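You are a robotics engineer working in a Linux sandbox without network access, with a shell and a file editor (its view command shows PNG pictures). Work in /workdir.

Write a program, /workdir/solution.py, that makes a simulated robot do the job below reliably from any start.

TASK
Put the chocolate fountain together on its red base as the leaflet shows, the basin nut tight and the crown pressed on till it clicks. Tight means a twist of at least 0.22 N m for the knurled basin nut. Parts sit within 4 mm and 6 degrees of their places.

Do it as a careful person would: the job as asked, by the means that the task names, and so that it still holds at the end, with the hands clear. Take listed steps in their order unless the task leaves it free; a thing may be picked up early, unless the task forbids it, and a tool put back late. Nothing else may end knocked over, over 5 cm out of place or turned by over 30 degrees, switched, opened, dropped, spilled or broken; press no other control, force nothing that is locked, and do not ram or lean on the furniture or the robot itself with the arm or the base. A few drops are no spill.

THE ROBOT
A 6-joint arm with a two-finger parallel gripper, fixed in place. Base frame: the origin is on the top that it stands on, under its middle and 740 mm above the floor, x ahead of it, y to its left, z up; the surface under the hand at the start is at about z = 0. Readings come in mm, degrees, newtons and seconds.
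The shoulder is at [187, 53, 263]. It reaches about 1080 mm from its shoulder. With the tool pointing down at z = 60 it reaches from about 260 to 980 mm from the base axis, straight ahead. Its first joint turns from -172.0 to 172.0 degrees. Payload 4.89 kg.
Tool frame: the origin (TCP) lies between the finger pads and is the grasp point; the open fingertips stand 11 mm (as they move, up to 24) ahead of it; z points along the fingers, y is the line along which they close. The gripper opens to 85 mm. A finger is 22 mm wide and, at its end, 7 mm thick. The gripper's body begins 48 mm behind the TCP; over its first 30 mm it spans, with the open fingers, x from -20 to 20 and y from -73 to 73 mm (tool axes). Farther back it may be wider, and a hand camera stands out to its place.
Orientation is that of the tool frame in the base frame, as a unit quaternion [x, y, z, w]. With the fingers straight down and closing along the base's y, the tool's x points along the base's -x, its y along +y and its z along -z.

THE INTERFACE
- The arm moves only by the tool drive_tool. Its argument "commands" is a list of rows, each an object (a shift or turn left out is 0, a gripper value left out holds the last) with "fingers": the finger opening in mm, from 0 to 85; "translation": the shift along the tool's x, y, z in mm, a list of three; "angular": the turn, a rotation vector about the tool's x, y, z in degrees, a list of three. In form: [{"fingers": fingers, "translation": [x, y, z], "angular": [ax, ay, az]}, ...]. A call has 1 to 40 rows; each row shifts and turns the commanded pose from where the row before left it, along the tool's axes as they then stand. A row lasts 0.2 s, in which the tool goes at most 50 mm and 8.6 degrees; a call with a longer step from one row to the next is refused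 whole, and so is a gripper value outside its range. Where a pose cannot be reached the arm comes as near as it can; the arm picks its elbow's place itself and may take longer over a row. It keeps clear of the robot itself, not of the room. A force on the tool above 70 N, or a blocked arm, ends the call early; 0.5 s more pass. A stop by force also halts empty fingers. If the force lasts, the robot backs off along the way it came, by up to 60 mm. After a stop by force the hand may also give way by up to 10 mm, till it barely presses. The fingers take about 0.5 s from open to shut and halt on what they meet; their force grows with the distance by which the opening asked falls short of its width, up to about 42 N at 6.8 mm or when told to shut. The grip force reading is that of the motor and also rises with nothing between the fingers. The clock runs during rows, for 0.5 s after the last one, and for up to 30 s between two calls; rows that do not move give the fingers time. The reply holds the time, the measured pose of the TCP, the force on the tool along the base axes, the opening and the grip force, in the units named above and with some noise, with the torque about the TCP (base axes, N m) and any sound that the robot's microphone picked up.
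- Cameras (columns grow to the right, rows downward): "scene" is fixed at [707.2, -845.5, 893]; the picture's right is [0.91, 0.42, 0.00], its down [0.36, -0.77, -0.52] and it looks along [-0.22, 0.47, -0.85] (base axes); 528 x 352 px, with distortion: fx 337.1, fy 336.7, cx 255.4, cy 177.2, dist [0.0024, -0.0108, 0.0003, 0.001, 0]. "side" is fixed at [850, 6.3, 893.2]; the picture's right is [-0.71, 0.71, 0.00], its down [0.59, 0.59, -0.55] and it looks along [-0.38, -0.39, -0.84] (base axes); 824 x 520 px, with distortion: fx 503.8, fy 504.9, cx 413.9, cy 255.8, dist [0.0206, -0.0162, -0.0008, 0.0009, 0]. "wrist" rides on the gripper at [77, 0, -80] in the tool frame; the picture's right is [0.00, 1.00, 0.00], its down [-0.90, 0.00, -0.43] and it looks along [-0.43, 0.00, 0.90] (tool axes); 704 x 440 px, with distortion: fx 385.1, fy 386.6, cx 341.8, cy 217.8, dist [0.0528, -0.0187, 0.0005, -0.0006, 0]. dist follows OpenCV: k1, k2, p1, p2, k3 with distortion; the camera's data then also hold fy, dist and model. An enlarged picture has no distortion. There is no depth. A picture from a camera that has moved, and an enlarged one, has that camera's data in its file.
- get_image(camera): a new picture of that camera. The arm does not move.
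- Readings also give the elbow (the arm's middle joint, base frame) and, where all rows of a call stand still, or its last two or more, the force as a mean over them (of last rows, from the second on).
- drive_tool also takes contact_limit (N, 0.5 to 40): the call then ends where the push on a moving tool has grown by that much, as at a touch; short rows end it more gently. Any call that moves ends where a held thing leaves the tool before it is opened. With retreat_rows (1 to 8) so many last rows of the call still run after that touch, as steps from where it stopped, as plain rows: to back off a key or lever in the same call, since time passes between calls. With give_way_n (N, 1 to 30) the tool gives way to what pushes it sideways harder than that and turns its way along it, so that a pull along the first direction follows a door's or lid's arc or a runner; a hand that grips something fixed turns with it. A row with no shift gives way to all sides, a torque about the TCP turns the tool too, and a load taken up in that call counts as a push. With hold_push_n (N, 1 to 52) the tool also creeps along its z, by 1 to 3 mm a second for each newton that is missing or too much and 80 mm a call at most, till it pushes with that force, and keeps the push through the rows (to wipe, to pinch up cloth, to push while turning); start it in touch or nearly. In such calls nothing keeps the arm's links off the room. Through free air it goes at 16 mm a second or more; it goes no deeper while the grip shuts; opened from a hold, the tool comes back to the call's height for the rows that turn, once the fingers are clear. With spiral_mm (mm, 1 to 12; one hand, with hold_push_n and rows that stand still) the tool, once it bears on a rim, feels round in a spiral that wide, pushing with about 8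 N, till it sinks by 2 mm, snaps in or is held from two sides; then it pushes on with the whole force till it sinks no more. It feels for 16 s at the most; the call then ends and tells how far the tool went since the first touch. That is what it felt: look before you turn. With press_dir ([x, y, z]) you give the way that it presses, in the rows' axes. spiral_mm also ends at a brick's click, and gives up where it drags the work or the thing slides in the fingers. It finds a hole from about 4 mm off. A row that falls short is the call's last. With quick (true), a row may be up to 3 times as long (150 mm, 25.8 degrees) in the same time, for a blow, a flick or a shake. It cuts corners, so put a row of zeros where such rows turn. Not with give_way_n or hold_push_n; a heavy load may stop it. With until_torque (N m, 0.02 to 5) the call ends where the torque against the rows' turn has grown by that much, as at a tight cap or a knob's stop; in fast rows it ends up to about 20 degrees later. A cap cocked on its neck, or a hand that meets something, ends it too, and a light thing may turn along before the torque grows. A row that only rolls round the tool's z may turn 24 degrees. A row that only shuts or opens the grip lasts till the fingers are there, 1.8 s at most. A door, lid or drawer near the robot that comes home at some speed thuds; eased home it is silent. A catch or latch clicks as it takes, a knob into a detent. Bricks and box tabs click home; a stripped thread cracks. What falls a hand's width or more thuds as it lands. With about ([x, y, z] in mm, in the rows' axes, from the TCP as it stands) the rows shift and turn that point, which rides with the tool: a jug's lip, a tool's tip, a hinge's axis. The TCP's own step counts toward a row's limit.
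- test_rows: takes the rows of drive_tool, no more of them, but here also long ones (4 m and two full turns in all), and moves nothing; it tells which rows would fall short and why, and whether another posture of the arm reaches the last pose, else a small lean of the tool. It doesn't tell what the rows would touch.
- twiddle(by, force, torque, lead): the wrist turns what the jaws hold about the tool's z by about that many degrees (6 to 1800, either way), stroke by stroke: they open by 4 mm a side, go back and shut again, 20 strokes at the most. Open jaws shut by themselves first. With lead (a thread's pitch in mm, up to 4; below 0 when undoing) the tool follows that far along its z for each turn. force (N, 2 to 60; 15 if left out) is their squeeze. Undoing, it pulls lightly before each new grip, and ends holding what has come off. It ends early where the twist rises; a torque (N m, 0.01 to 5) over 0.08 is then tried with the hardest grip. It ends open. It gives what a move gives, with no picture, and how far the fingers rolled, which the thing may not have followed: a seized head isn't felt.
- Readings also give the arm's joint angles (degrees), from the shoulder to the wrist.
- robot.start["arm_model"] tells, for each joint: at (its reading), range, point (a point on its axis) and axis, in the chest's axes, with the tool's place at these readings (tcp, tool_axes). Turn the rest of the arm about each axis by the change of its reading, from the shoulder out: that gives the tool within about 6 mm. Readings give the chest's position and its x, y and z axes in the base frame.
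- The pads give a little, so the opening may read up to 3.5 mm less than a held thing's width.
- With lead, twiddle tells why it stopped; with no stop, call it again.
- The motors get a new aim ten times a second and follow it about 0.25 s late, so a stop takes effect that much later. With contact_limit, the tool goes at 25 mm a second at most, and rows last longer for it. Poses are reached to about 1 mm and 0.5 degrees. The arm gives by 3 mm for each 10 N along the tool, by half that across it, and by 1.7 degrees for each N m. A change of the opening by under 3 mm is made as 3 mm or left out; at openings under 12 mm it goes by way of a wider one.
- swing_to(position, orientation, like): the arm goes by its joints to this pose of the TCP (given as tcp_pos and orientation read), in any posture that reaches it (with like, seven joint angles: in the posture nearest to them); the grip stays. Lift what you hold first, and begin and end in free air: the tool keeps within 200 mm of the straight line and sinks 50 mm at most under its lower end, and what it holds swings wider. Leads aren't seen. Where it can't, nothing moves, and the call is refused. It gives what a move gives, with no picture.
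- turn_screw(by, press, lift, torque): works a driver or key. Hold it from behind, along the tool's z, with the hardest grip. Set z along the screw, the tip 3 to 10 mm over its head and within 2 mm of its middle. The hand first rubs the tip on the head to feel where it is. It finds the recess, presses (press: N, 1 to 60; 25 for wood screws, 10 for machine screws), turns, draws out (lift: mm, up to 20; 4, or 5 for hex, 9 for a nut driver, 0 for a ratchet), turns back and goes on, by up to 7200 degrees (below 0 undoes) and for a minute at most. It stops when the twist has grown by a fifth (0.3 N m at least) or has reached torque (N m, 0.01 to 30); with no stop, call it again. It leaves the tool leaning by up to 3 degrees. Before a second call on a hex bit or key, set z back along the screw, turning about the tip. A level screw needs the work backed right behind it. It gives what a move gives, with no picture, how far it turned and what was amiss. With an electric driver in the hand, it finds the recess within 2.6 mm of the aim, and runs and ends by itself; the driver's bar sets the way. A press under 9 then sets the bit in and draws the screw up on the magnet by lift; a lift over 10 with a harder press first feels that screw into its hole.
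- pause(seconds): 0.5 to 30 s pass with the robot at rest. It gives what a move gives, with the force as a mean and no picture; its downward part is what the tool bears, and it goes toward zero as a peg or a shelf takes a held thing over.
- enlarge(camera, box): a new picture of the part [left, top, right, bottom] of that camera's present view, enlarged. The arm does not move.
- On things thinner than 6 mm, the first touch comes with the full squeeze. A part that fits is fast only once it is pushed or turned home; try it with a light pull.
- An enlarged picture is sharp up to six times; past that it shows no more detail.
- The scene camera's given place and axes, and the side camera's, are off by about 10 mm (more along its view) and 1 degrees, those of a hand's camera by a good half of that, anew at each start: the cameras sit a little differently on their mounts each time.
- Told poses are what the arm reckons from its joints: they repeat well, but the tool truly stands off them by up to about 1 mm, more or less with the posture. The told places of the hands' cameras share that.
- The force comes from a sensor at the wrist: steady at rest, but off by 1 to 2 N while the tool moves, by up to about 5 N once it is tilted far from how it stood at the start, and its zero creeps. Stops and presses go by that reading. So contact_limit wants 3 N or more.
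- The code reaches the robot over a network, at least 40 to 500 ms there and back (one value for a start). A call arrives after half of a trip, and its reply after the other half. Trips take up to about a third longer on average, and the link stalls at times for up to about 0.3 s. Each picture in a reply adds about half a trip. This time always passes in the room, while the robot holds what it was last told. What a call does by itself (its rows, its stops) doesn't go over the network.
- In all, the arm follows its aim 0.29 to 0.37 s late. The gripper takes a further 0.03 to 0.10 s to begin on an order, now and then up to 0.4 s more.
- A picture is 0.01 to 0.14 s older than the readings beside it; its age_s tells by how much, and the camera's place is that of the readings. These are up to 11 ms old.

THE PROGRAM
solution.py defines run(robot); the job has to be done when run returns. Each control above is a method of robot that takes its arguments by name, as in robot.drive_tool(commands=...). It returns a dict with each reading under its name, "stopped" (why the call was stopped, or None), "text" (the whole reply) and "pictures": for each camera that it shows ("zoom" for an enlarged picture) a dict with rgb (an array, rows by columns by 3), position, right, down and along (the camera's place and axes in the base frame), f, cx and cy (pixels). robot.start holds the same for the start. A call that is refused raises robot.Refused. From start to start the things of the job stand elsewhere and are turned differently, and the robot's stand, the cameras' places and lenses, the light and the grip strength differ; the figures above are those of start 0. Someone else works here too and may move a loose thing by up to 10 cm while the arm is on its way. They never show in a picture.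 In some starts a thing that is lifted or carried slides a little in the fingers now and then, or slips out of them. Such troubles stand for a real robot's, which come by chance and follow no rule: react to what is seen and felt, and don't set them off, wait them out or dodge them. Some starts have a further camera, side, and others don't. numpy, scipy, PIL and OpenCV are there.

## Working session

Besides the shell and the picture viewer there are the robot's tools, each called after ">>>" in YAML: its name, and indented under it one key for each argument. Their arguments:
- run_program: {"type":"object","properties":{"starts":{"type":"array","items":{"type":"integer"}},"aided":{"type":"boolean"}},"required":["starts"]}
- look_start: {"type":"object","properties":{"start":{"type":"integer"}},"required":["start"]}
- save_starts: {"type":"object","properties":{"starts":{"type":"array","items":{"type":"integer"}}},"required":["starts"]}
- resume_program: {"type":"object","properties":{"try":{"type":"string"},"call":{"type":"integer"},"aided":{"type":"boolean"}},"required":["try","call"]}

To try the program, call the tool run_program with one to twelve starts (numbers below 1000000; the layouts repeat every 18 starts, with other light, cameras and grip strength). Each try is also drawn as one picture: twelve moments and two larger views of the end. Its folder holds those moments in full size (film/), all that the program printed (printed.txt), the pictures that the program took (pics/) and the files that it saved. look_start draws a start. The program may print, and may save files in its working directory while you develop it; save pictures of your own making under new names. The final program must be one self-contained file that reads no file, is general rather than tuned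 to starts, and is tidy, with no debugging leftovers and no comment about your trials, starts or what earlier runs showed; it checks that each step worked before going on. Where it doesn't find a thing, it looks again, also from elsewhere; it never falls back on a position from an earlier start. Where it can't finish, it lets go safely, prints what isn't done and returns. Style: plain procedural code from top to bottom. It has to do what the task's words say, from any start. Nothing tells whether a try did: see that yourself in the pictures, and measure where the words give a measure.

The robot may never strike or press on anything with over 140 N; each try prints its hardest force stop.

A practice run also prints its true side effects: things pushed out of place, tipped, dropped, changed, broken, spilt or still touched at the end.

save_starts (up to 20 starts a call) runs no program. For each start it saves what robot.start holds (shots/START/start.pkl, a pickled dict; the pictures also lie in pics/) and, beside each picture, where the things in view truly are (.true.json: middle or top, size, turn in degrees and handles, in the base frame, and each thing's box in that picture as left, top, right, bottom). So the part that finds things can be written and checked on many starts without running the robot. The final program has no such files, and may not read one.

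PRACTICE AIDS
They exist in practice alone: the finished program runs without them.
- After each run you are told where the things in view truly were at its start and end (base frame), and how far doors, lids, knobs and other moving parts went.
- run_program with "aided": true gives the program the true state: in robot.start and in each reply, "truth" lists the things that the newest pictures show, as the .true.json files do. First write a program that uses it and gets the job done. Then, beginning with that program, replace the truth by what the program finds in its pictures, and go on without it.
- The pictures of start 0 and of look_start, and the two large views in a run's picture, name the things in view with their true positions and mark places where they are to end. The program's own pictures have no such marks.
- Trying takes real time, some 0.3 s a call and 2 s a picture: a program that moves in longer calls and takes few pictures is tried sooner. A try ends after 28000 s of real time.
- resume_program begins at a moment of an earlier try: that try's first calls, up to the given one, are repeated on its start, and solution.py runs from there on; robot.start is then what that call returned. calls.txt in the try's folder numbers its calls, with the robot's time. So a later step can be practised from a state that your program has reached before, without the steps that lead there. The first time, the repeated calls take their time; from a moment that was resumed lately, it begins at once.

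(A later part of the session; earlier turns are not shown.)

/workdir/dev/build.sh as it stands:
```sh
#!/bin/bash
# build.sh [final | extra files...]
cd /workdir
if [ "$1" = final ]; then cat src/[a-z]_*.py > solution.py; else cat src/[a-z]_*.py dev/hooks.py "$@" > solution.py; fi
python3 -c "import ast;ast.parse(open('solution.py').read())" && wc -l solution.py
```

```bash
cd /workdir; cat src/f_job.py; cat dev/hooks.py dev/lib.py dev/summ.py dev/mkres.py dev/ov.py
```

```text
# ---------------------------------------------------------------- handling the parts

def opening_for(name):
    return GRIP[name][0] + (12 if name == 'basin' else 17)


def grasps_of(name):
    """Tool poses in a part's frame from which it can be gripped, each with a handicap."""
    width, lowest, leans = GRIP[name]
    for lean in leans:
        sine, cosine = np.sin(np.radians(lean)), np.cos(np.radians(lean))
        for yaw in range(0, 360, 15):
            if name == 'basin':
                rim = 83.5 * np.sign(lean) * heading(yaw + 90) + 35 * UP
                yield frame(rim, downward(yaw, 0, lean)) @ frame([0, 0, -6]), 0
            else:
                height = lowest + finger_reach(width) * cosine + 11 * sine
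                yield frame(12 * sine * heading(yaw) + height * UP, downward(yaw, lean)), lean / 2


def backed_off(name, tool):
    """The tool drawn back so far that its open fingers are clear of the part."""
    return tool @ frame([0, 0, -50]) if name == 'basin' else raised(tool, 55)


def levelled(pose):
    """The pose set exactly upright if it is nearly so."""
    return frame(pose[:3, 3], turn([0, 0, bearing(pose[:3, 0])])) if tilt(pose) < 2.5 else pose


def still_held():
    """Measure how the part sits in the fingers now. Tells whether it is still there."""
    name = state['held']
    if state['gap'] > GRIP[name][0] / 2:
        seen = measure(name, state['tool'] @ state['grip'], (2, 3, 2))
        if seen is None:
            slides = np.random.default_rng(1).uniform(-1, 1, (20000, 6)) * [10, 0, 14, 0, 25, 0]
            guesses = state['tool'] @ frame(slides[:, :3], turn(slides[:, 3:])) @ state['grip']
            seen = measure(name, state['tool'] @ state['grip'], (3, 3, 3), guesses)
        if seen is not None:
            state['grip'] = inv(state['tool']) @ seen
        return True
    where[name], state['held'] = state['tool'] @ state['grip'], None
    return False


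def take(name):
    """Grip a part where it was last seen and lift it. Tells whether it is in the hand."""
    part, opening = levelled(where[name]), opening_for(name)
    options = [([backed_off(name, part @ grasp), part @ grasp], handicap) for grasp, handicap in grasps_of(name)]
    poses = roomiest(options, opening, np.vstack([obstacles([name]), *state['snags']]))
    if poses is None:
        return False
    grasp = inv(part) @ poses[1]
    set_fingers(opening)
    seen = measure(name, part, (8, 4, 2)) if travel(poses[0]) else None
    for _ in range(3):
        if seen is None:
            break
        where[name] = part = frame(seen[:3, 3], part[:3, :3])
        if norm((part @ grasp - state['tool'])[:3, 3]) < 1.2:
            state['held'], state['grip'], state['source'] = name, inv(state['tool']) @ seen, part
            set_fingers(0)
            move(raised(state['tool'], 35), step=8)
            return still_held()
        if norm((part @ grasp - state['tool'])[:3, 3]) > 15:
            move(backed_off(name, part @ grasp))
        if not move(part @ grasp, step=5, contact_limit=7):
            tips = np.array([[0, 1, 0], [0, -1, 0]]) * (opening / 2 + 4) + [0, 0, finger_reach(opening)]
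            state['snags'].append(apply(state['tool'], tips))
            break
        seen = measure(name, seen, (4, 4, 2))
    move(backed_off(name, state['tool']), step=15)
    return False


def let_go():
    name = state['held']
    where[name], state['held'] = state['tool'] @ state['grip'], None
    set_fingers(opening_for(name))
    move(backed_off(name, state['tool']), step=15)


def fountain_top():
    return max(hull_of(name, where[name])[:, 2].max() for name in fitted)


def on_axis(height, yaw=0):
    """An upright pose on the fountain's axis."""
    return raised(where['base'], height) @ frame(rotation=turn([0, 0, yaw]))


def follow_fountain():
    """Measure the fountain's axis on its uppermost guiding part. Tells whether it was there."""
    guide = [name for name in fitted if name in ('base', 'basin', 'nut', 'tower')][-1]
    seen = measure(guide, where[guide], (6, 1.5, 0.2))
    if seen is None:
        return False
    top = [0, 0, RINGS[guide][0][1]]
    place_fountain(apply(seen, top))
    yaw = peg_yaw() if state['held'] == 'auger' else bearing(where['base'][:3, 0])
    if yaw is not None:
        where['base'][:3, :3] = turn([0, 0, yaw])
    return yaw is not None


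def place_fountain(point):
    for name in fitted:
        where[name] = frame([point[0], point[1], SEAT[name]], where['base'][:3, :3])


def find_fountain_again():
    """Look for the fountain from above, after it has been moved."""
    pose = viewpoint(apply(where['base'], [0, 0, 60]), 400)
    if pose is not None and travel(pose):
        if 'basin' not in fitted:
            for base, _ in base_candidates(look())[:1]:
                place_fountain(base[:3, 3])
        elif not scan(['basin'], SEAT['basin']):
            place_fountain(where['basin'][:3, 3])


def line_up(name, twist):
    """Bring the held part just over the fountain's axis. Tells whether it is there."""
    for _ in range(4):
        top, options = fountain_top(), []
        for yaw in range(twist, twist + 360, 90 if name == 'auger' else 15):
            hover, seat = (on_axis(z, yaw) @ inv(state['grip']) for z in (top + 5, SEAT[name]))
            aside = unit((on_axis(0) - hover @ state['mount'])[:3, 3] * [1, 1, 0]) * (0 if name in TIERS else 30)
            options.append(([frame(aside + 20 * UP) @ hover, hover, seat], 0))
        poses = roomiest(options, state['gap'], obstacles([name, *fitted]))
        if poses is None:
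            return False
        wanted = bearing((poses[1] @ state['grip'])[:3, 0])
        arrived = travel(poses[0])
        if not still_held():
            return False
        if not (arrived and follow_fountain()):
            find_fountain_again()
            continue
        yaw = wanted - bearing(where['base'][:3, 0])
        goal = on_axis(top + 5, twist + 90 * round((yaw - twist) / 90) if name == 'auger' else yaw)
        for share in (1, 0.7, 0.5, 0.5):
            part = state['tool'] @ state['grip']
            hover = frame((1 - share) * (part - goal)[:3, 3]) @ goal @ inv(state['grip'])
            if joints_for(hover) is None or not move(hover, step=8):
                break
            if not still_held():
                return False
            miss = inv(goal) @ state['tool'] @ state['grip']
            if norm(miss[:2, 3]) < 0.9 and tilt(miss) < 1 and abs(bearing(miss[:3, 0])) < 2.5:
                return True
    return False


def above_rest(name):
    return (state['tool'] @ state['grip'])[2, 3] - REST.get(name, SEAT[name])


def press(newtons, **options):
    drive([{}] * 5, hold_push_n=newtons, press_dir=(-UP @ state['tool'][:3, :3]).tolist(), **options)


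def slide_on(name):
    """Lower the held part, giving way sideways, and feel for the way if it catches. Tells whether it rests."""
    for attempt in range(4):
        if attempt == 2:
            press(6, spiral_mm=2)
        move(raised(state['tool'], -above_rest(name) - 3), step=2.5, contact_limit=7, give_way_n=1.5)
        if state['gap'] < GRIP[name][0] / 2:
            return still_held()
        if above_rest(name) < (4 if attempt else 1.2):
            return True
    move(raised(state['tool'], fountain_top() + 10 - (state['tool'] @ state['grip'])[2, 3]), step=5)
    return False


def on_fountain(name):
    """Where a part is that sits at any height on the fountain's axis, or None."""
    heights = np.arange(SEAT[name] - 1, max(fountain_top(), SEAT[name] + 2), 0.5)
    yaw = bearing((inv(where['base']) @ where[name])[:3, 0])
    return measure(name, on_axis(max(where[name][2, 3], SEAT[name]), yaw), (1.5, 1.5, 1),
                   np.array([on_axis(z, yaw) for z in heights]))


def is_home(name):
    """Check from aside that a part sits in its place."""
    stand = viewpoint(on_axis(SEAT[name] + RINGS[name][0][1] / 2)[:3, 3], 260, pitches=(-12, 0))
    seen = on_fountain(name) if stand is not None and travel(stand) else None
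    if seen is None:
        return False
    where[name] = seen
    return abs(seen[2, 3] - SEAT[name]) < 2.5 and tilt(seen) < 3 and apart(seen, where['base']) < 3.5


def takes_twist():
    """Grip the nut and turn on by degrees. Tells whether the wrist feels it to be tight."""
    idle, twists = drive([{}] * 2)['ft_torque'][2], []
    set_fingers(0)
    while len(twists) < 12 and sum(twist > NUT_TORQUE - 0.03 for twist in twists) < 2:
        twists.append(drive([{'angular': [0, 0, 1]}, {}, {}])['ft_torque'][2] - idle)
    set_fingers(opening_for('nut'))
    return sum(twist > NUT_TORQUE - 0.03 for twist in twists) == 2


def screw_nut():
    """Run the nut down its thread and tighten it, centring the hand anew every two turns."""
    stalled = False
    for _ in range(9):
        nut = on_fountain('nut')
        if nut is None:
            return False
        place_fountain(nut[:3, 3])
        grasp = frame(nut[:3, 3] + 26 * UP, downward(bearing(nut[:3, 3]) + 30))
        move(*crossing(state['tool'], grasp), step=8)
        if stalled and takes_twist():
            move(backed_off('nut', state['tool']), step=15)
            return True
        reply = note(state['robot'].twiddle(by=720, force=20, torque=NUT_TORQUE, lead=NUT_PITCH))
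        where['nut'] = on_axis(nut[2, 3] - reply.get('fingers rolled', 0) / 360 * NUT_PITCH)
        stalled = bool(reply['stopped'])
    return False


def snap_crown():
    """Press the held crown on till it clicks."""
    for newtons in (12, 18):
        if 'snap' not in state['heard']:
            press(newtons)
    return 'snap' in state['heard']


def fit_part(name):
    """Fetch a part and put it on the fountain, trying again where a step fails."""
    twists = [0, 5, -5, 10, -10] * 2
    for _ in range(10):
        if state['held'] or take(name):
            state['heard'] = ''
            if not (line_up(name, twists.pop(0)) and slide_on(name)) and state['held']:
                continue
        if state['held']:
            fast = name != 'crown' or snap_crown()
            let_go()
            if name == 'nut':
                fast = screw_nut()
            if is_home(name) and fast:
                return True
        else:
            set_fingers(85)
            if search([name], [where[name][:3, 3]]):
                return False
    return False


def clear_away():
    """Set down what is still held, and take the hand away from everything."""
    if state['held']:
        back = frame(state['source'][:3, 3], levelled(state['tool'] @ state['grip'])[:3, :3]) @ inv(state['grip'])
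        if joints_for(raised(back, 30)) is not None:
            travel(raised(back, 30))
        move(raised(state['tool'], -(state['tool'] @ state['grip'])[2, 3]), step=3, contact_limit=6)
        let_go()
    move(highest_over(state['tool'], 360))


def assemble():
    move(highest_over(state['tool'], 350))
    if not find_base():
        return
    fitted.append('base')
    search(['tower', 'basin', *TIERS, 'auger', 'crown', 'nut'])
    for name in ORDER:
        if name not in where and search([name]) or not fit_part(name):
            return
        fitted.append(name)
        place_fountain(where['base'][:3, 3])
        state['snags'].clear()


def run(robot):
    where.clear()
    fitted.clear()
    state.update(robot=robot, arm=arm_of(robot.start), correction=np.eye(4), held=None, heard='', snags=[])
    note(robot.pause(seconds=0.5))
    state['wide'] = view_of(robot.get_image(camera='wrist')['pictures']['wrist'], True)
    state['mount'] = inv(state['tool']) @ state['wide']['told']
    try:
        assemble()
    except robot.Refused as refusal:
        print('A move was refused:', refusal)
    clear_away()
    undone = [name for name in ORDER if name not in fitted]
    print('Not done: ' + ', '.join(undone) if undone else 'The fountain is assembled.')


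# ======== development hooks ========
import pickle, time, sys, traceback
np.set_printoptions(suppress=True, precision=1, linewidth=200)
DEV = {'n': 0, 't': 0, 'truth': {}, 'depth': 0, 'calls': 0}
def _show(T): return f'{np.round(T[:3,3],1)} ax {np.round(np.degrees(T[:2,2]),1)} yaw {bearing(T[:3,0]):.0f}'
def _log(*a):
    with open("log.txt", "a") as f: print(f"{DEV['t']:6.1f}" + " " * DEV["depth"], *a, file=f)
_KNOWN = ('arm_model','mean force','stopped','text','time_s','tcp_pos','orientation','contact_force','ft_torque','finger_gap','finger_force','joint angles','elbow','chest position','chest axes','truth','pictures',"joints allow a turn about the tool's z of")
_note = note
def note(r):
    _note(r); DEV['t'] = r.get('time_s', DEV['t'])
    if 'tcp_pos' in r: DEV['r'] = r
    ex = {k: v for k, v in r.items() if k not in _KNOWN and not k.startswith('stopped in') and 'times; it has' not in k}
    if ex or r.get('stopped'): _log('>>', (r.get('stopped') or '')[:110], ex, r.get('tcp_pos'), 'F', r.get('contact_force'), 'gap', r.get('finger_gap'))
    for t in r.get('truth', []): DEV['truth'][t['name']] = dict(t, when=DEV['t'])
    return r
def _truth(name):
    ts = [t for k, t in DEV['truth'].items() if name.split()[0] in k and 'tray' not in k and (name != 'basin' or 'nut' not in k)]
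    return f"| true {ts[0]['centre'][:2]} z {ts[0]['foot_top_z']} tilt {ts[0]['tilt']} yaw {ts[0]['yaw']}" + ('' if ts[0]['when'] == DEV['t'] else ' (old)') if ts else ''
_look = look
def look(points=None):
    v = _look(points); DEV['n'] += 1; v['n'] = DEV['n']; v['close'] = points is not None
    pickle.dump(dict({k: x for k, x in v.items() if k not in ('image', 'rgb')}, jpg=cv2.imencode('.jpg', v['rgb'][:, :, ::-1], [1, 96])[1], correction=state['correction'], mount=state['mount'], where=dict(where), held=state['held'], grip=state.get('grip')), open(f'v{DEV["n"]:03d}.pkl', 'wb'))
    return v
_refine = refine
def refine(view, name, pose, spread, others=(), guesses=None):
    T, q = _refine(view, name, pose, spread, others, guesses)
    if view.get('close'):
        _log(f"v{view['n']} {name} q {q:.2f} {_show(T)} d {np.round(T[:3,3]-pose[:3,3],1)}", _truth(name))
        pickle.dump(dict(name=name, pose=pose, spread=spread, others=others, found=T, q=q, guesses=None if guesses is None else guesses.astype(np.float32)[:3000]), open(f'm{view["n"]:03d}.pkl', 'wb'))
    return T, q
def _traced(fn):
    def w(*a, **k):
        _log(fn.__name__, *[x for x in a if isinstance(x, (str, int, float)) or isinstance(x, list) and all(isinstance(y, str) for y in x)]); DEV['depth'] += 1; t = time.time()
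        try: r = fn(*a, **k)
        finally: DEV['depth'] -= 1
        _log('=', fn.__name__, r if isinstance(r, (bool, np.bool_, list, float, int)) or r is None else '')
        return r
    return w
for _n in ('find_base', 'search', 'take', 'line_up', 'slide_on', 'is_home', 'screw_nut', 'takes_twist', 'snap_crown', 'fit_part', 'find_fountain_again', 'peg_yaw', 'clear_away'):
    globals()[_n] = _traced(globals()[_n])
_calibrate = calibrate
def calibrate(pose, views):
    b, q = _calibrate(pose, views); c = state['correction']
    _log('cal', np.round(c[:3, 3], 2), np.round(Rotation.from_matrix(c[:3, :3]).as_rotvec(degrees=True), 2), 'q', round(q, 2), _show(b), 'mount', state['mount'][:3, 3], 'leaflet', _show(where['leaflet']), _truth('base'))
    return b, q
_travel = travel
def travel(goal):
    r = _travel(goal); _log('travel', r, np.round(goal[:3, 3]), 'room', round(room(goal, state['gap'], obstacles([state['held']]))), 'j', np.round(state['joints']), 'gap', state['gap'])
    return r
import pickle,glob,time,sys,os
exec(''.join(open(f).read() for f in sorted(glob.glob('/workdir/src/[a-z]_*.py'))))
np.set_printoptions(suppress=True,precision=2,linewidth=200)
def rundir(r): return glob.glob(f'/workdir/runs/{int(r):03d}_*')[0]
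def show(T): return f'{np.round(T[:3,3],1)} ax {np.round(np.degrees(T[:2,2]),1)} yaw {bearing(T[:3,0]):.0f}'
def load(r,n):
    d=pickle.load(open(f'{rundir(r)}/v{n:03d}.pkl','rb')); rgb=cv2.imdecode(d['jpg'],1)[:,:,::-1].copy()
    state.update(gap=d['gap'],mount=d['mount'],correction=d['correction'],held=d['held'],grip=d['grip']); where.clear(); where.update(d['where'])
    T=d['told']; v=view_of(dict(rgb=rgb,position=T[:3,3],right=T[:3,0],down=T[:3,1],along=T[:3,2],f=d['f'],cx=d['centre'][0],cy=d['centre'][1]),True)
    state['tool']=T@inv(d['mount']); f=f'{rundir(r)}/m{n:03d}.pkl'
    return v,(pickle.load(open(f,'rb')) if os.path.exists(f) else None)
def draw(v,name=None,T=None,others=(),label='',gamma=1.0):
    im=(255*(v['rgb'][:,:,::-1]/255.)**gamma).astype(np.uint8)
    if name:
        p,t=edges_of(name); m=in_sight(v,name,T,p,others)
        for u in project(v,apply(T,p[m])): cv2.circle(im,(int(u[0]*16),int(u[1]*16)),20,(0,255,0),-1,cv2.LINE_AA,4)
    cv2.putText(im,label,(4,18),0,.6,(0,0,0),3); cv2.putText(im,label,(4,18),0,.6,(0,255,255),1); return im
def sheet(ims,cols,w,out='/tmp/m.png'):
    ims=[cv2.resize(i,(w,int(w*440/704)),interpolation=cv2.INTER_AREA) for i in ims]
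    while len(ims)%cols: ims.append(ims[0]*0)
    cv2.imwrite(out,np.vstack([np.hstack(ims[i:i+cols]) for i in range(0,len(ims),cols)]))
import sys,glob,re,os,numpy as np
for r in sys.argv[1:]:
  for d in sorted(glob.glob(f'/workdir/runs/{int(r):03d}_*')):
    f=d+'/log.txt' if os.path.exists(d+'/log.txt') else d+'/printed.txt'
    if not os.path.exists(f): continue
    L=open(f).read().splitlines(); print('=====',os.path.basename(d),open(d+'/printed.txt').read().strip().splitlines()[-1:]); ctx=[]; qs={}; hov=0
    for l in L:
        m=re.match(r'\s*[\d.]+\s+(=?) ?(\w+)',l)
        if not m: continue
        w=m.group(2)
        if w in ('search','take','line_up','slide_on','is_home','screw_nut','find_base','find_fountain_again'):
            if m.group(1): ctx and ctx.pop()
            else: ctx.append(w)
        v=re.search(r'v\d+ ([a-z ]+) q ([\d.]+) .* ax \[(.*?)\].* d \[(.*?)\]',l); bad=False
        if v:
            q=float(v.group(2)); dd=np.array(v.group(4).split(),float); ax=np.array(v.group(3).split(),float)
            if ctx and ctx[-1] in('search','find_base'): bad=.45<q<.7
            else: bad=q<.68 or (abs(dd).max()>2.8 and not(v.group(1)=='auger' and ctx[-1:]==['take'] and abs(dd[:2]).max()<2.8)) or abs(ax).max()>4; qs[v.group(1)]=min(qs.get(v.group(1),1),q)
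        if '=' in m.group(1) and ('False' in l or (w=='peg_yaw' and 'None' in l)) or 'travel False' in l or w=='find_fountain_again' or (w=='search' and not m.group(1) and 'tower\', \'basin' not in l): bad=True
        if '>>' in l and not re.search('force on the tool changed|fingers rolled|\'snap\'',l): bad=True
        t=re.search(r'room (-?\d+)',l)
        if t and int(t.group(1))<15: bad=True
        if bad: print(ctx[-1:] ,l.strip()[:190])
    print('   minq',{k[:5]:v for k,v in qs.items()})
# mkres.py rundir viewnumber layout
import pickle,sys
d=pickle.load(open(f'/workdir/runs/{sys.argv[1]}/v{int(sys.argv[2]):03d}.pkl','rb')); s=pickle.load(open(f'/workdir/shots/{int(sys.argv[1].split("start")[1])%18}/start.pkl','rb'))
open('/workdir/dev/res0.py','w').write(f'''
def _resume(robot):
    st={ {k:s[k] for k in ('arm_model','chest position','chest axes')}!r}
    state.update(robot=robot, arm=arm_of(st), correction=np.array({d['correction'].tolist()}), mount=np.array({d['mount'].tolist()}), held=None, heard='', snags=[])
    state['cameras'] = {{'scene': [0, 0, {s['pictures']['scene']['rgb'].shape[1]}, {s['pictures']['scene']['rgb'].shape[0]}]}}
    where.update({{k: np.array(v) for k, v in { {k:v.tolist() for k,v in d['where'].items()}!r}.items()}})
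    note(robot.pause(seconds=0.5)); state['wide'] = view_of(robot.get_image(camera='wrist')['pictures']['wrist'], True)
''')
# ov.py cols width run:n,n,n ...
exec(open('/workdir/dev/lib.py').read())
ims=[]
for a in sys.argv[3:]:
    r,ns=a.split(':')
    for n in ns.split(','):
        v,m=load(r,int(n))
        ims.append(draw(v,m['name'],m['found'],m['others'],f"{r}:{n} {m['name']} {m['q']:.2f}") if m else draw(v,label=f'{r}:{n}'))
sheet(ims,int(sys.argv[1]),int(sys.argv[2]))
```

View /workdir/start0/pics/000_side.png

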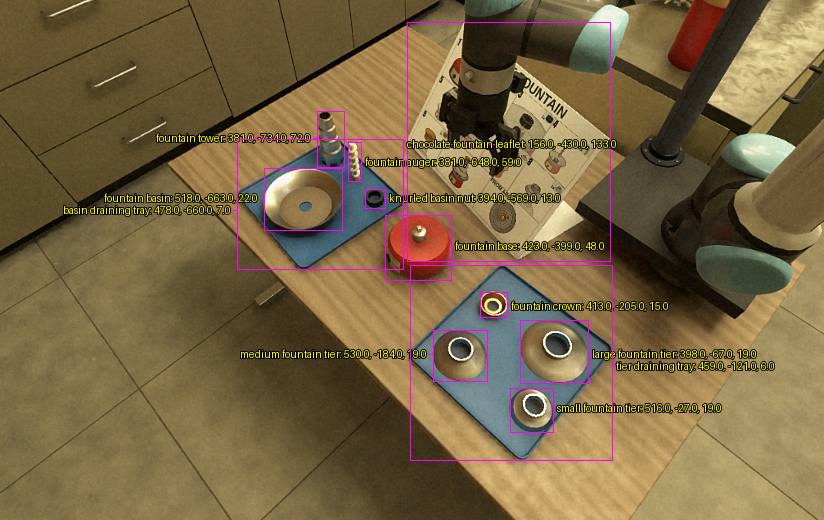

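```bash
cd /workdir; ls runs/015_start23 | head -30; cat runs/015_start23/printed.txt | head; grep -n "left the tool" -B8 -A14 runs/015_start23/log.txt runs/015_start23/printed.txt | cut -c1-230 | head -120
```

```text
calls.txt
film
film.png
m002.pkl
m003.pkl
m004.pkl
m005.pkl
m007.pkl
m008.pkl
m009.pkl
m010.pkl
m011.pkl
m013.pkl
m014.pkl
m015.pkl
m016.pkl
m017.pkl
m018.pkl
m019.pkl
m020.pkl
m021.pkl
m022.pkl
m023.pkl
m024.pkl
m025.pkl
m026.pkl
m027.pkl
m028.pkl
m029.pkl
m030.pkl
   3.0 find_base
   6.2  travel True [ 344. -434.  313.] room 212 j [-67.   8. 101. 105.  99. -67.] gap 85.2
  12.0  travel True [ 398. -424.  197.] room 100 j [-66.  15. 112. 127.  90.  68.] gap 85.2
  15.4  travel True [ 374. -392.  251.] room 155 j [-67.   6. 114. 120.  90.  18.] gap 85.2
  19.7  travel True [ 353. -447.  197.] room 100 j [-71.  14. 113. 127.  90. -77.] gap 85.2
  23.1  travel True [ 372. -438.  160.] room 67 j [-69.  18. 114. 132.  90. -25.] gap 85.2
  23.1  v2 base q 0.73 [ 398.3 -431.9    4.1] ax [ 0. -0.] yaw -0 d [18.7 12.1  4.1] | true [395.0, -439.0] z [0.0, 95.0] tilt 0 yaw 160.0
  23.1  v3 base q 0.81 [ 391.8 -431.3    3.1] ax [ 0. -0.] yaw 0 d [12.3 12.7  3.1] | true [395.0, -439.0] z [0.0, 95.0] tilt 0 yaw 160.0
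  23.1  v4 base q 0.72 [ 388.8 -441.9    3.7] ax [0. 0.] yaw 0 d [9.2 2.  3.7] | true [395.0, -439.0] z [0.0, 95.0] tilt 0 yaw 160.0
  23.1  v5 base q 0.72 [ 389.  -435.8    4.2] ax [0. 0.] yaw 0 d [9.5 8.2 4.2] | true [395.0, -439.0] z [0.0, 95.0] tilt 0 yaw 160.0
runs/015_start23/printed.txt-148- 423.2   v60 large tier q 0.90 [ 395.2 -435.3   95.2] ax [ 0.5 -0.1] yaw -8 d [0.6 0.4 0.2] | true [395.0, -436.0] z [94.0, 125.0] tilt 1 yaw 81.0
runs/015_start23/printed.txt-149- 423.2  = is_home True
runs/015_start23/printed.txt-150- 423.2 = fit_part True
runs/015_start23/printed.txt-151- 423.2 fit_part medium tier
runs/015_start23/printed.txt-152- 423.2  take medium tier
runs/015_start23/printed.txt-153- 428.8   travel True [ 486. -227.  102.] room 47 j [-41.  33.  99.  97.  96.  -9.] gap 62.9
runs/015_start23/printed.txt-154- 428.8   v61 medium tier q 0.96 [ 480.3 -223.7    4.4] ax [0.1 0.1] yaw -0 d [ 0.6  0.2 -0.9] | true [480.0, -224.0] z [4.0, 34.0] tilt 0 yaw 85.0
runs/015_start23/printed.txt-155- 433.7   v62 medium tier q 0.99 [ 480.2 -223.3    4.3] ax [0.2 0.1] yaw 0 d [-0.1  0.3 -0. ] | true [480.0, -224.0] z [4.0, 34.0] tilt 0 yaw 85.0
runs/015_start23/printed.txt:156: 437.4   >> stopped in row 6: the held thing left the tool; the commanded pose is now the measured one {} [486.3, -227.2, 81.5] F [0.5, -1.7, -0.2] gap 0.0
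runs/015_start23/printed.txt-157- 437.4  = take False
runs/015_start23/printed.txt-158- 439.4  search ['medium tier']
runs/015_start23/printed.txt-159- 442.3   travel True [ 430. -225.  313.] room 180 j [-45.  -3. 112. 102.  97. -45.] gap 85.2
runs/015_start23/printed.txt-160- 442.3   v64 medium tier q 1.00 [ 480.  -224.2    5. ] ax [-0.1 -0.1] yaw -0 d [-0.3  0.3  1.6] | true [480.0, -225.0] z [4.0, 34.0] tilt 0 yaw 83.0
runs/015_start23/printed.txt-161- 442.3  = search []
runs/015_start23/printed.txt-162- 442.3  take medium tier
runs/015_start23/printed.txt-163- 448.6   travel True [ 485. -219.  102.] room 46 j [-27.  27. 117. 133. 123. -69.] gap 62.0
runs/015_start23/printed.txt-164- 448.6   v65 medium tier q 0.97 [ 480.  -224.2    4.4] ax [-0.1  0.1] yaw 0 d [-0.   0.  -0.6] | true [480.0, -225.0] z [4.0, 34.0] tilt 0 yaw 83.0
runs/015_start23/printed.txt-165- 453.3   v66 medium tier q 0.99 [ 479.6 -224.     4.5] ax [-0.1  0.1] yaw -0 d [-0.3  0.2  0.1] | true [480.0, -225.0] z [4.0, 34.0] tilt 0 yaw 83.0
runs/015_start23/printed.txt-166- 457.6   v67 medium tier q 0.99 [ 479.  -223.5   40.1] ax [-0.2  0. ] yaw -0 d [-0.8  0.3  0.2] | true [479.0, -224.0] z [39.0, 69.0] tilt 0 yaw 83.0
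runs/015_start23/printed.txt-167- 457.6  = take True
runs/015_start23/printed.txt-168- 457.6  line_up medium tier 0
runs/015_start23/printed.txt:169: 460.7   >> stopped in row 9: the held thing left the tool; the commanded pose is now the measured one {'heard': 'thud'} [483.3, -223.5, 308.4] F [-0.6, -0.1, 0.6] gap 0.0
runs/015_start23/printed.txt-170- 460.7   travel False [ 402. -432.  267.] room 25 j [-28.   8. 105. 102. 123. -70.] gap 0.0
runs/015_start23/printed.txt-171- 460.7  = line_up False
runs/015_start23/printed.txt-172- 462.7  search ['medium tier']
runs/015_start23/printed.txt-173- 465.0   travel True [ 433. -255.  313.] room 164 j [-46.  -2. 112. 108. 100. -76.] gap 84.9
runs/015_start23/printed.txt-174- 465.0   v69 medium tier q 1.00 [ 475.6 -217.3    5.1] ax [-0.1 -0. ] yaw -0 d [-0.4  0.   1.7] | true [475.0, -218.0] z [4.0, 34.0] tilt 0 yaw 94.0
runs/015_start23/printed.txt-175- 465.0  = search []
runs/015_start23/printed.txt-176- 465.0  take medium tier
runs/015_start23/printed.txt-177- 470.8   travel True [ 480. -212.  102.] room 46 j [-27.  27. 118. 133. 123. -68.] gap 62.0
runs/015_start23/printed.txt-178- 470.8   v70 medium tier q 0.97 [ 475.4 -217.3    4.5] ax [-0.1  0.1] yaw 0 d [-0.1 -0.  -0.7] | true [475.0, -218.0] z [4.0, 34.0] tilt 0 yaw 94.0
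runs/015_start23/printed.txt-179- 475.5   v71 medium tier q 0.99 [ 475.  -217.     4.4] ax [-0.1  0.1] yaw 0 d [-0.4  0.3 -0.1] | true [475.0, -218.0] z [4.0, 34.0] tilt 0 yaw 94.0
runs/015_start23/printed.txt-180- 476.9   v72 medium tier q 0.99 [ 475.3 -217.     4.7] ax [-0.2  0.1] yaw 0 d [ 0.3 -0.   0.3] | true [475.0, -218.0] z [4.0, 34.0] tilt 0 yaw 94.0
runs/015_start23/printed.txt-181- 481.0   v73 medium tier q 0.98 [ 473.9 -216.7   39.3] ax [-0.3  0.1] yaw -0 d [-0.3  0.4 -0.4] | true [474.0, -218.0] z [39.0, 69.0] tilt 0 yaw 93.0
runs/015_start23/printed.txt-182- 481.0  = take True
runs/015_start23/printed.txt-183- 481.0  line_up medium tier 5grep: runs/015_start23/log.txt: No such file or directory
```

```bash
cd /workdir; python3 - <<'E'
import re
p='src/f_job.py'; s=open(p).read()
s=s.replace("while len(twists) < 12 and","while len(twists) < 22 and").replace("{'angular': [0, 0, 1]}","{'angular': [0, 0, 2]}")
open(p,'w').write(s)
E
dev/build.sh
```

```text
1059 solution.py
```

>>> run_program:
  starts: [24,25,26,27,28,29,30,31,33,34,35,36]
  aided: true

```text
start 24: the program ran to its end; ended at 546 s after 228 calls; force stops 0; side effects: none; picture: runs/017_start24/film.png
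truly, at the start (base frame, mm): fountain base middle [463.0, -416.0, 48.0], turned 80.0 degrees; fountain basin middle [511.0, -689.0, 22.0], turned 98.0 degrees; fountain auger middle [374.0, -702.0, 59.0], turned 98.0 degrees; fountain tower middle [391.0, -786.0, 72.0], turned 98.0 degrees; large fountain tier middle [434.0, -62.0, 19.0], turned 93.0 degrees; medium fountain tier middle [570.0, -174.0, 19.0], turned 93.0 degrees; small fountain tier middle [578.0, -39.0, 19.0], turned 93.0 degrees; knurled basin nut middle [371.0, -622.0, 13.0], turned 98.0 degrees; fountain crown middle [398.0, -223.0, 15.0], turned 146.0 degrees; chocolate fountain leaflet middle [157.0, -376.0, 133.0], turned 94.0 degrees
truly, at the end (base frame, mm): fountain base middle [462.0, -414.0, 48.0], turned 80.0 degrees; fountain basin middle [462.0, -415.0, 78.0], turned 94.0 degrees; fountain auger middle [462.0, -414.0, 137.0], turned 80.0 degrees; fountain tower middle [462.0, -415.0, 132.0], turned 65.0 degrees; large fountain tier middle [462.0, -415.0, 110.0], turned 79.0 degrees; medium fountain tier middle [462.0, -415.0, 142.0], turned 101.0 degrees; small fountain tier middle [462.0, -415.0, 172.0], turned 55.0 degrees; knurled basin nut middle [462.0, -414.0, 72.0], turned 87.0 degrees; fountain crown middle [462.0, -415.0, 202.0], turned 104.0 degrees; chocolate fountain leaflet middle [157.0, -376.0, 133.0], turned 94.0 degrees; tier draining tray middle [497.0, -113.0, 6.0], turned 93.0 degrees
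The fountain is assembled.

start 25: the program ran to its end; ended at 521 s after 212 calls; force stops 0; side effects: none; picture: runs/017_start25/film.png
truly, at the start (base frame, mm): fountain base middle [428.0, -447.0, 48.0], turned -143.0 degrees; fountain basin middle [508.0, -705.0, 22.0], turned 93.0 degrees; fountain auger middle [370.0, -706.0, 59.0], turned 93.0 degrees; fountain tower middle [380.0, -791.0, 72.0], turned 93.0 degrees; large fountain tier middle [437.0, -122.0, 19.0], turned 84.0 degrees; medium fountain tier middle [553.0, -256.0, 19.0], turned 84.0 degrees; small fountain tier middle [583.0, -124.0, 19.0], turned 84.0 degrees; knurled basin nut middle [374.0, -626.0, 13.0], turned 93.0 degrees; fountain crown middle [391.0, -272.0, 15.0], turned 94.0 degrees; chocolate fountain leaflet middle [166.0, -403.0, 133.0], turned 94.0 degrees; basin draining tray middle [468.0, -707.0, 7.0], turned 93.0 degrees; tier draining tray middle [490.0, -184.0, 6.0], turned 84.0 degrees
truly, at the end (base frame, mm): fountain base middle [427.0, -444.0, 48.0], turned -143.0 degrees; fountain basin middle [427.0, -444.0, 78.0], turned 78.0 degrees; fountain auger middle [427.0, -443.0, 137.0], turned 128.0 degrees; fountain tower middle [426.0, -443.0, 132.0], turned 69.0 degrees; large fountain tier middle [426.0, -443.0, 110.0], turned 76.0 degrees; medium fountain tier middle [426.0, -444.0, 142.0], turned 75.0 degrees; small fountain tier middle [426.0, -443.0, 172.0], turned 76.0 degrees; knurled basin nut middle [427.0, -444.0, 72.0], turned 112.0 degrees; fountain crown middle [426.0, -443.0, 202.0], turned 115.0 degrees; chocolate fountain leaflet middle [166.0, -403.0, 133.0], turned 94.0 degrees; tier draining tray middle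 [490.0, -184.0, 6.0], turned 84.0 degrees
The fountain is assembled.

start 26: the program ran to its end; ended at 511 s after 220 calls; force stops 0; side effects: none; picture: runs/017_start26/film.png
truly, at the start (base frame, mm): fountain base middle [496.0, -409.0, 48.0], turned -68.0 degrees; fountain basin middle [517.0, -697.0, 22.0], turned 79.0 degrees; fountain auger middle [383.0, -666.0, 59.0], turned 79.0 degrees; fountain tower middle [373.0, -751.0, 72.0], turned 79.0 degrees; large fountain tier middle [405.0, -102.0, 19.0], turned 86.0 degrees; medium fountain tier middle [526.0, -231.0, 19.0], turned 86.0 degrees; small fountain tier middle [563.0, -111.0, 19.0], turned 51.0 degrees; knurled basin nut middle [406.0, -589.0, 13.0], turned 79.0 degrees; fountain crown middle [417.0, -230.0, 15.0], turned 114.0 degrees; tier draining tray middle [461.0, -161.0, 6.0], turned 86.0 degrees
truly, at the end (base frame, mm): fountain base middle [495.0, -407.0, 48.0], turned -71.0 degrees; fountain basin middle [495.0, -407.0, 78.0], turned 74.0 degrees; fountain auger middle [495.0, -407.0, 137.0], turned 107.0 degrees; fountain tower middle [494.0, -407.0, 132.0], turned 66.0 degrees; large fountain tier middle [495.0, -407.0, 110.0], turned 88.0 degrees; medium fountain tier middle [495.0, -407.0, 142.0], turned 88.0 degrees; small fountain tier middle [494.0, -407.0, 172.0], turned 51.0 degrees; knurled basin nut middle [495.0, -407.0, 72.0], turned 61.0 degrees; fountain crown middle [494.0, -407.0, 202.0], turned 146.0 degrees; chocolate fountain leaflet middle [152.0, -385.0, 133.0], turned 79.0 degrees; tier draining tray middle [461.0, -161.0, 6.0], turned 86.0 degrees
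The fountain is assembled.

start 27: the program ran to its end; ended at 542 s after 222 calls; force stops 0; side effects: none; picture: runs/017_start27/film.png
truly, at the start (base frame, mm): fountain base middle [431.0, -417.0, 48.0], turned 164.0 degrees; fountain basin middle [501.0, -692.0, 22.0], turned 93.0 degrees; fountain auger middle [363.0, -694.0, 59.0], turned 93.0 degrees; fountain tower middle [373.0, -779.0, 72.0], turned 93.0 degrees; large fountain tier middle [441.0, -196.0, 19.0], turned -86.0 degrees; medium fountain tier middle [589.0, -197.0, 19.0], turned 23.0 degrees; small fountain tier middle [591.0, -80.0, 19.0], turned 89.0 degrees; knurled basin nut middle [366.0, -614.0, 13.0], turned 93.0 degrees; fountain crown middle [531.0, 13.0, 11.0], turned -179.0 degrees; chocolate fountain leaflet middle [183.0, -463.0, 133.0], turned 91.0 degrees; tier draining tray middle [505.0, -149.0, 6.0], turned 89.0 degrees
truly, at the end (base frame, mm): fountain base middle [430.0, -415.0, 48.0], turned 164.0 degrees; fountain basin middle [430.0, -414.0, 78.0], turned 78.0 degrees; fountain auger middle [430.0, -414.0, 137.0], turned 73.0 degrees; fountain tower middle [430.0, -414.0, 132.0], turned 76.0 degrees; large fountain tier middle [430.0, -414.0, 110.0], turned -88.0 degrees; medium fountain tier middle [430.0, -414.0, 142.0], turned 8.0 degrees; small fountain tier middle [430.0, -414.0, 172.0], turned 89.0 degrees; knurled basin nut middle [430.0, -415.0, 72.0], turned 110.0 degrees; fountain crown middle [430.0, -414.0, 202.0], turned -180.0 degrees; chocolate fountain leaflet middle [183.0, -463.0, 133.0], turned 91.0 degrees; tier draining tray middle [505.0, -149.0, 6.0], turned 89.0 degrees
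The fountain is assembled.

start 28: the program ran to its end; ended at 588 s after 285 calls; force stops 0; side effects: none; picture: runs/017_start28/film.png
truly, at the start (base frame, mm): fountain base middle [412.0, -463.0, 48.0], turned -8.0 degrees; fountain basin middle [457.0, -738.0, 22.0], turned 95.0 degrees; fountain auger middle [319.0, -746.0, 59.0], turned 95.0 degrees; fountain tower middle [333.0, -830.0, 72.0], turned 95.0 degrees; large fountain tier middle [394.0, -148.0, 19.0], turned 86.0 degrees; medium fountain tier middle [515.0, -276.0, 19.0], turned 86.0 degrees; small fountain tier middle [539.0, -142.0, 19.0], turned 86.0 degrees; knurled basin nut middle [320.0, -665.0, 13.0], turned 95.0 degrees; fountain crown middle [419.0, -284.0, 15.0], turned 15.0 degrees; tier draining tray middle [450.0, -207.0, 6.0], turned 86.0 degrees
truly, at the end (base frame, mm): fountain base middle [411.0, -461.0, 48.0], turned -9.0 degrees; fountain basin middle [411.0, -461.0, 78.0], turned 79.0 degrees; fountain auger middle [411.0, -461.0, 137.0], turned 80.0 degrees; fountain tower middle [333.0, -830.0, 72.0], turned 95.0 degrees; large fountain tier middle [394.0, -148.0, 19.0], turned 86.0 degrees; medium fountain tier middle [515.0, -276.0, 19.0], turned 86.0 degrees; small fountain tier middle [539.0, -142.0, 19.0], turned 86.0 degrees; knurled basin nut middle [411.0, -461.0, 72.0], turned 109.0 degrees; fountain crown middle [419.0, -284.0, 15.0], turned 15.0 degrees; chocolate fountain leaflet middle [138.0, -443.0, 133.0], turned 86.0 degrees; tier draining tray middle [450.0, -207.0, 6.0], turned 86.0 degrees
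Not done: auger, tower, large tier, medium tier, small tier, crown

start 29: the program ran to its end; ended at 363 s after 246 calls; force stops 0; side effects: none; picture: runs/017_start29/film.png
truly, at the start (base frame, mm): fountain base middle [457.0, -412.0, 48.0], turned -145.0 degrees; fountain basin middle [519.0, -679.0, 22.0], turned 84.0 degrees; fountain auger middle [382.0, -660.0, 59.0], turned 84.0 degrees; fountain tower middle [379.0, -745.0, 72.0], turned 84.0 degrees; large fountain tier middle [430.0, -54.0, 19.0], turned 87.0 degrees; medium fountain tier middle [561.0, -192.0, 19.0], turned -96.0 degrees; small fountain tier middle [562.0, -63.0, 19.0], turned 158.0 degrees; knurled basin nut middle [398.0, -581.0, 13.0], turned 84.0 degrees; fountain crown middle [414.0, -203.0, 15.0], turned -15.0 degrees; tier draining tray middle [487.0, -112.0, 6.0], turned 87.0 degrees
truly, at the end (base frame, mm): fountain base middle [417.0, -336.0, 48.0], turned -147.0 degrees; fountain basin middle [527.0, -673.0, 22.0], turned 49.0 degrees; fountain auger middle [382.0, -660.0, 59.0], turned 84.0 degrees; fountain tower middle [379.0, -745.0, 72.0], turned 84.0 degrees; large fountain tier middle [430.0, -54.0, 19.0], turned 87.0 degrees; medium fountain tier middle [561.0, -192.0, 19.0], turned -96.0 degrees; small fountain tier middle [562.0, -63.0, 19.0], turned 158.0 degrees; knurled basin nut middle [398.0, -581.0, 13.0], turned 84.0 degrees; fountain crown middle [414.0, -203.0, 15.0], turned -15.0 degrees; basin draining tray middle [479.0, -675.0, 7.0], turned 84.0 degrees
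Not done: basin, nut, auger, tower, large tier, medium tier, small tier, crown

start 30: the program ran to its end; ended at 332 s after 246 calls; force stops 0; side effects: none; picture: runs/017_start30/film.png
truly, at the start (base frame, mm): fountain base middle [526.0, -378.0, 48.0], turned 171.0 degrees; fountain basin middle [540.0, -691.0, 22.0], turned 90.0 degrees; fountain auger middle [402.0, -685.0, 59.0], turned 90.0 degrees; fountain tower middle [408.0, -770.0, 72.0], turned 90.0 degrees; large fountain tier middle [413.0, -37.0, 19.0], turned 84.0 degrees; medium fountain tier middle [531.0, -169.0, 19.0], turned 84.0 degrees; small fountain tier middle [559.0, -36.0, 19.0], turned 84.0 degrees; knurled basin nut middle [410.0, -605.0, 13.0], turned 90.0 degrees; fountain crown middle [391.0, -188.0, 15.0], turned -103.0 degrees; tier draining tray middle [468.0, -97.0, 6.0], turned 84.0 degrees
truly, at the end (base frame, mm): fountain base middle [450.0, -399.0, 48.0], turned 170.0 degrees; fountain basin middle [541.0, -698.0, 22.0], turned -65.0 degrees; fountain auger middle [402.0, -685.0, 59.0], turned 90.0 degrees; fountain tower middle [408.0, -770.0, 72.0], turned 90.0 degrees; large fountain tier middle [413.0, -37.0, 19.0], turned 84.0 degrees; medium fountain tier middle [531.0, -169.0, 19.0], turned 84.0 degrees; small fountain tier middle [559.0, -36.0, 19.0], turned 84.0 degrees; knurled basin nut middle [410.0, -605.0, 13.0], turned 90.0 degrees; fountain crown middle [391.0, -188.0, 15.0], turned -103.0 degrees; basin draining tray middle [500.0, -690.0, 7.0], turned 90.0 degrees
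Not done: basin, nut, auger, tower, large tier, medium tier, small tier, crown

start 31: the program ran to its end; ended at 324 s after 243 calls; force stops 0; side effects: none; picture: runs/017_start31/film.png
truly, at the start (base frame, mm): fountain base middle [619.0, 9.0, 48.0], turned -87.0 degrees; fountain basin middle [477.0, -220.0, 22.0], turned 46.0 degrees; fountain auger middle [381.0, -120.0, 59.0], turned 46.0 degrees; fountain tower middle [326.0, -185.0, 72.0], turned 46.0 degrees; large fountain tier middle [782.0, 297.0, 19.0], turned 67.0 degrees; medium fountain tier middle [779.0, 105.0, 19.0], turned -130.0 degrees; small fountain tier middle [924.0, 193.0, 19.0], turned -57.0 degrees; knurled basin nut middle [443.0, -69.0, 13.0], turned 46.0 degrees; fountain crown middle [691.0, 189.0, 15.0], turned 49.0 degrees; basin draining tray middle [448.0, -192.0, 7.0], turned 46.0 degrees
truly, at the end (base frame, mm): fountain base middle [544.0, 73.0, 48.0], turned -91.0 degrees; fountain basin middle [480.0, -211.0, 22.0], turned 86.0 degrees; fountain auger middle [381.0, -120.0, 59.0], turned 46.0 degrees; fountain tower middle [326.0, -186.0, 72.0], turned 46.0 degrees; large fountain tier middle [782.0, 297.0, 19.0], turned 67.0 degrees; medium fountain tier middle [779.0, 105.0, 19.0], turned -130.0 degrees; small fountain tier middle [924.0, 193.0, 19.0], turned -57.0 degrees; knurled basin nut middle [443.0, -69.0, 13.0], turned 46.0 degrees; fountain crown middle [691.0, 189.0, 15.0], turned 49.0 degrees; basin draining tray middle [448.0, -192.0, 7.0], turned 46.0 degrees
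Not done: basin, nut, auger, tower, large tier, medium tier, small tier, crown

start 33: the program ran to its end; ended at 520 s after 247 calls; force stops 0; side effects: none; picture: runs/017_start33/film.png
truly, at the start (base frame, mm): fountain base middle [676.0, -3.0, 48.0], turned 47.0 degrees; fountain basin middle [518.0, -191.0, 22.0], turned 44.0 degrees; fountain auger middle [426.0, -89.0, 59.0], turned 44.0 degrees; fountain tower middle [369.0, -152.0, 72.0], turned 44.0 degrees; large fountain tier middle [877.0, 300.0, 19.0], turned 54.0 degrees; medium fountain tier middle [911.0, 127.0, 19.0], turned 54.0 degrees; small fountain tier middle [978.0, 207.0, 19.0], turned -131.0 degrees; knurled basin nut middle [489.0, -39.0, 13.0], turned 44.0 degrees; fountain crown middle [759.0, 220.0, 15.0], turned -82.0 degrees; basin draining tray middle [491.0, -163.0, 7.0], turned 44.0 degrees
truly, at the end (base frame, mm): fountain base middle [673.0, -2.0, 48.0], turned 47.0 degrees; fountain basin middle [673.0, -1.0, 78.0], turned 42.0 degrees; fountain auger middle [673.0, -2.0, 137.0], turned 46.0 degrees; fountain tower middle [673.0, -1.0, 132.0], turned 135.0 degrees; large fountain tier middle [673.0, -1.0, 109.0], turned 11.0 degrees; medium fountain tier middle [673.0, -1.0, 142.0], turned 9.0 degrees; small fountain tier middle [673.0, -1.0, 172.0], turned -174.0 degrees; knurled basin nut middle [673.0, -2.0, 72.0], turned 76.0 degrees; fountain crown middle [673.0, -1.0, 202.0], turned -103.0 degrees; basin draining tray middle [491.0, -163.0, 7.0], turned 44.0 degrees
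The fountain is assembled.

start 34: the program ran to its end; ended at 138 s after 91 calls; force stops 0; side effects: none; picture: runs/017_start34/film.png
truly, at the start (base frame, mm): fountain base middle [452.0, -408.0, 48.0], turned -151.0 degrees; fountain basin middle [525.0, -666.0, 22.0], turned 88.0 degrees; fountain auger middle [388.0, -656.0, 59.0], turned 88.0 degrees; fountain tower middle [390.0, -741.0, 72.0], turned 88.0 degrees; large fountain tier middle [398.0, -55.0, 19.0], turned 95.0 degrees; medium fountain tier middle [556.0, -179.0, 19.0], turned 177.0 degrees; small fountain tier middle [541.0, -28.0, 19.0], turned 95.0 degrees; knurled basin nut middle [399.0, -576.0, 13.0], turned 88.0 degrees; fountain crown middle [372.0, -175.0, 15.0], turned -96.0 degrees; tier draining tray middle [463.0, -105.0, 6.0], turned 95.0 degrees
truly, at the end (base frame, mm): fountain base middle [531.0, -377.0, 48.0], turned -151.0 degrees; fountain basin middle [541.0, -374.0, 95.0], turned 80.0 degrees; fountain auger middle [388.0, -656.0, 59.0], turned 88.0 degrees; fountain tower middle [390.0, -741.0, 72.0], turned 88.0 degrees; large fountain tier middle [398.0, -55.0, 19.0], turned 95.0 degrees; medium fountain tier middle [556.0, -179.0, 19.0], turned 177.0 degrees; small fountain tier middle [541.0, -28.0, 19.0], turned 95.0 degrees; knurled basin nut middle [399.0, -576.0, 13.0], turned 88.0 degrees; fountain crown middle [372.0, -175.0, 15.0], turned -96.0 degrees; basin draining tray middle [485.0, -665.0, 7.0], turned 88.0 degrees
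Not done: basin, nut, auger, tower, large tier, medium tier, small tier, crown

start 35: the program ran to its end; ended at 646 s after 265 calls; force stops 0; side effects: none; picture: runs/017_start35/film.png
truly, at the start (base frame, mm): fountain base middle [374.0, -471.0, 48.0], turned 80.0 degrees; fountain basin middle [428.0, -740.0, 22.0], turned 95.0 degrees; fountain auger middle [290.0, -748.0, 59.0], turned 95.0 degrees; fountain tower middle [304.0, -832.0, 72.0], turned 95.0 degrees; large fountain tier middle [310.0, -140.0, 19.0], turned 90.0 degrees; medium fountain tier middle [457.0, -274.0, 19.0], turned -103.0 degrees; small fountain tier middle [465.0, -112.0, 19.0], turned -49.0 degrees; knurled basin nut middle [290.0, -667.0, 13.0], turned 95.0 degrees; fountain crown middle [291.0, -305.0, 15.0], turned -133.0 degrees; tier draining tray middle [370.0, -195.0, 6.0], turned 90.0 degrees; chocolate fountain leaflet middle [56.0, -500.0, 133.0], turned 87.0 degrees
truly, at the end (base frame, mm): fountain base middle [374.0, -468.0, 48.0], turned 80.0 degrees; fountain basin middle [374.0, -468.0, 78.0], turned 84.0 degrees; fountain auger middle [374.0, -468.0, 137.0], turned 80.0 degrees; fountain tower middle [375.0, -468.0, 132.0], turned 78.0 degrees; large fountain tier middle [375.0, -468.0, 110.0], turned 84.0 degrees; medium fountain tier middle [375.0, -468.0, 142.0], turned -114.0 degrees; small fountain tier middle [375.0, -468.0, 172.0], turned -89.0 degrees; knurled basin nut middle [374.0, -468.0, 72.0], turned 100.0 degrees; fountain crown middle [375.0, -468.0, 202.0], turned -92.0 degrees; chocolate fountain leaflet middle [56.0, -500.0, 133.0], turned 87.0 degrees
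The fountain is assembled.

start 36: the program ran to its end; ended at 511 s after 244 calls; force stops 0; side effects: none; picture: runs/017_start36/film.png
truly, at the start (base frame, mm): fountain base middle [423.0, -399.0, 48.0], turned 68.0 degrees; fountain basin middle [518.0, -663.0, 22.0], turned 86.0 degrees; fountain auger middle [381.0, -648.0, 59.0], turned 86.0 degrees; fountain tower middle [381.0, -733.0, 72.0], turned 86.0 degrees; large fountain tier middle [398.0, -67.0, 19.0], turned 91.0 degrees; medium fountain tier middle [530.0, -184.0, 19.0], turned 91.0 degrees; small fountain tier middle [516.0, -27.0, 19.0], turned -79.0 degrees; knurled basin nut middle [394.0, -569.0, 13.0], turned 86.0 degrees; fountain crown middle [413.0, -205.0, 15.0], turned -68.0 degrees; chocolate fountain leaflet middle [156.0, -430.0, 133.0], turned 79.0 degrees; tier draining tray middle [459.0, -121.0, 6.0], turned 91.0 degrees; basin draining tray middle [478.0, -660.0, 7.0], turned 86.0 degrees
truly, at the end (base frame, mm): fountain base middle [423.0, -397.0, 48.0], turned 68.0 degrees; fountain basin middle [423.0, -397.0, 78.0], turned 71.0 degrees; fountain auger middle [423.0, -397.0, 137.0], turned 67.0 degrees; fountain tower middle [423.0, -396.0, 132.0], turned 67.0 degrees; large fountain tier middle [424.0, -396.0, 110.0], turned 71.0 degrees; medium fountain tier middle [423.0, -396.0, 142.0], turned 98.0 degrees; small fountain tier middle [423.0, -396.0, 172.0], turned -70.0 degrees; knurled basin nut middle [423.0, -397.0, 72.0], turned 66.0 degrees; fountain crown middle [423.0, -396.0, 202.0], turned -38.0 degrees; chocolate fountain leaflet middle [156.0, -430.0, 133.0], turned 79.0 degrees; basin draining tray middle [478.0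, -660.0, 7.0], turned 86.0 degrees
The fountain is assembled.
```

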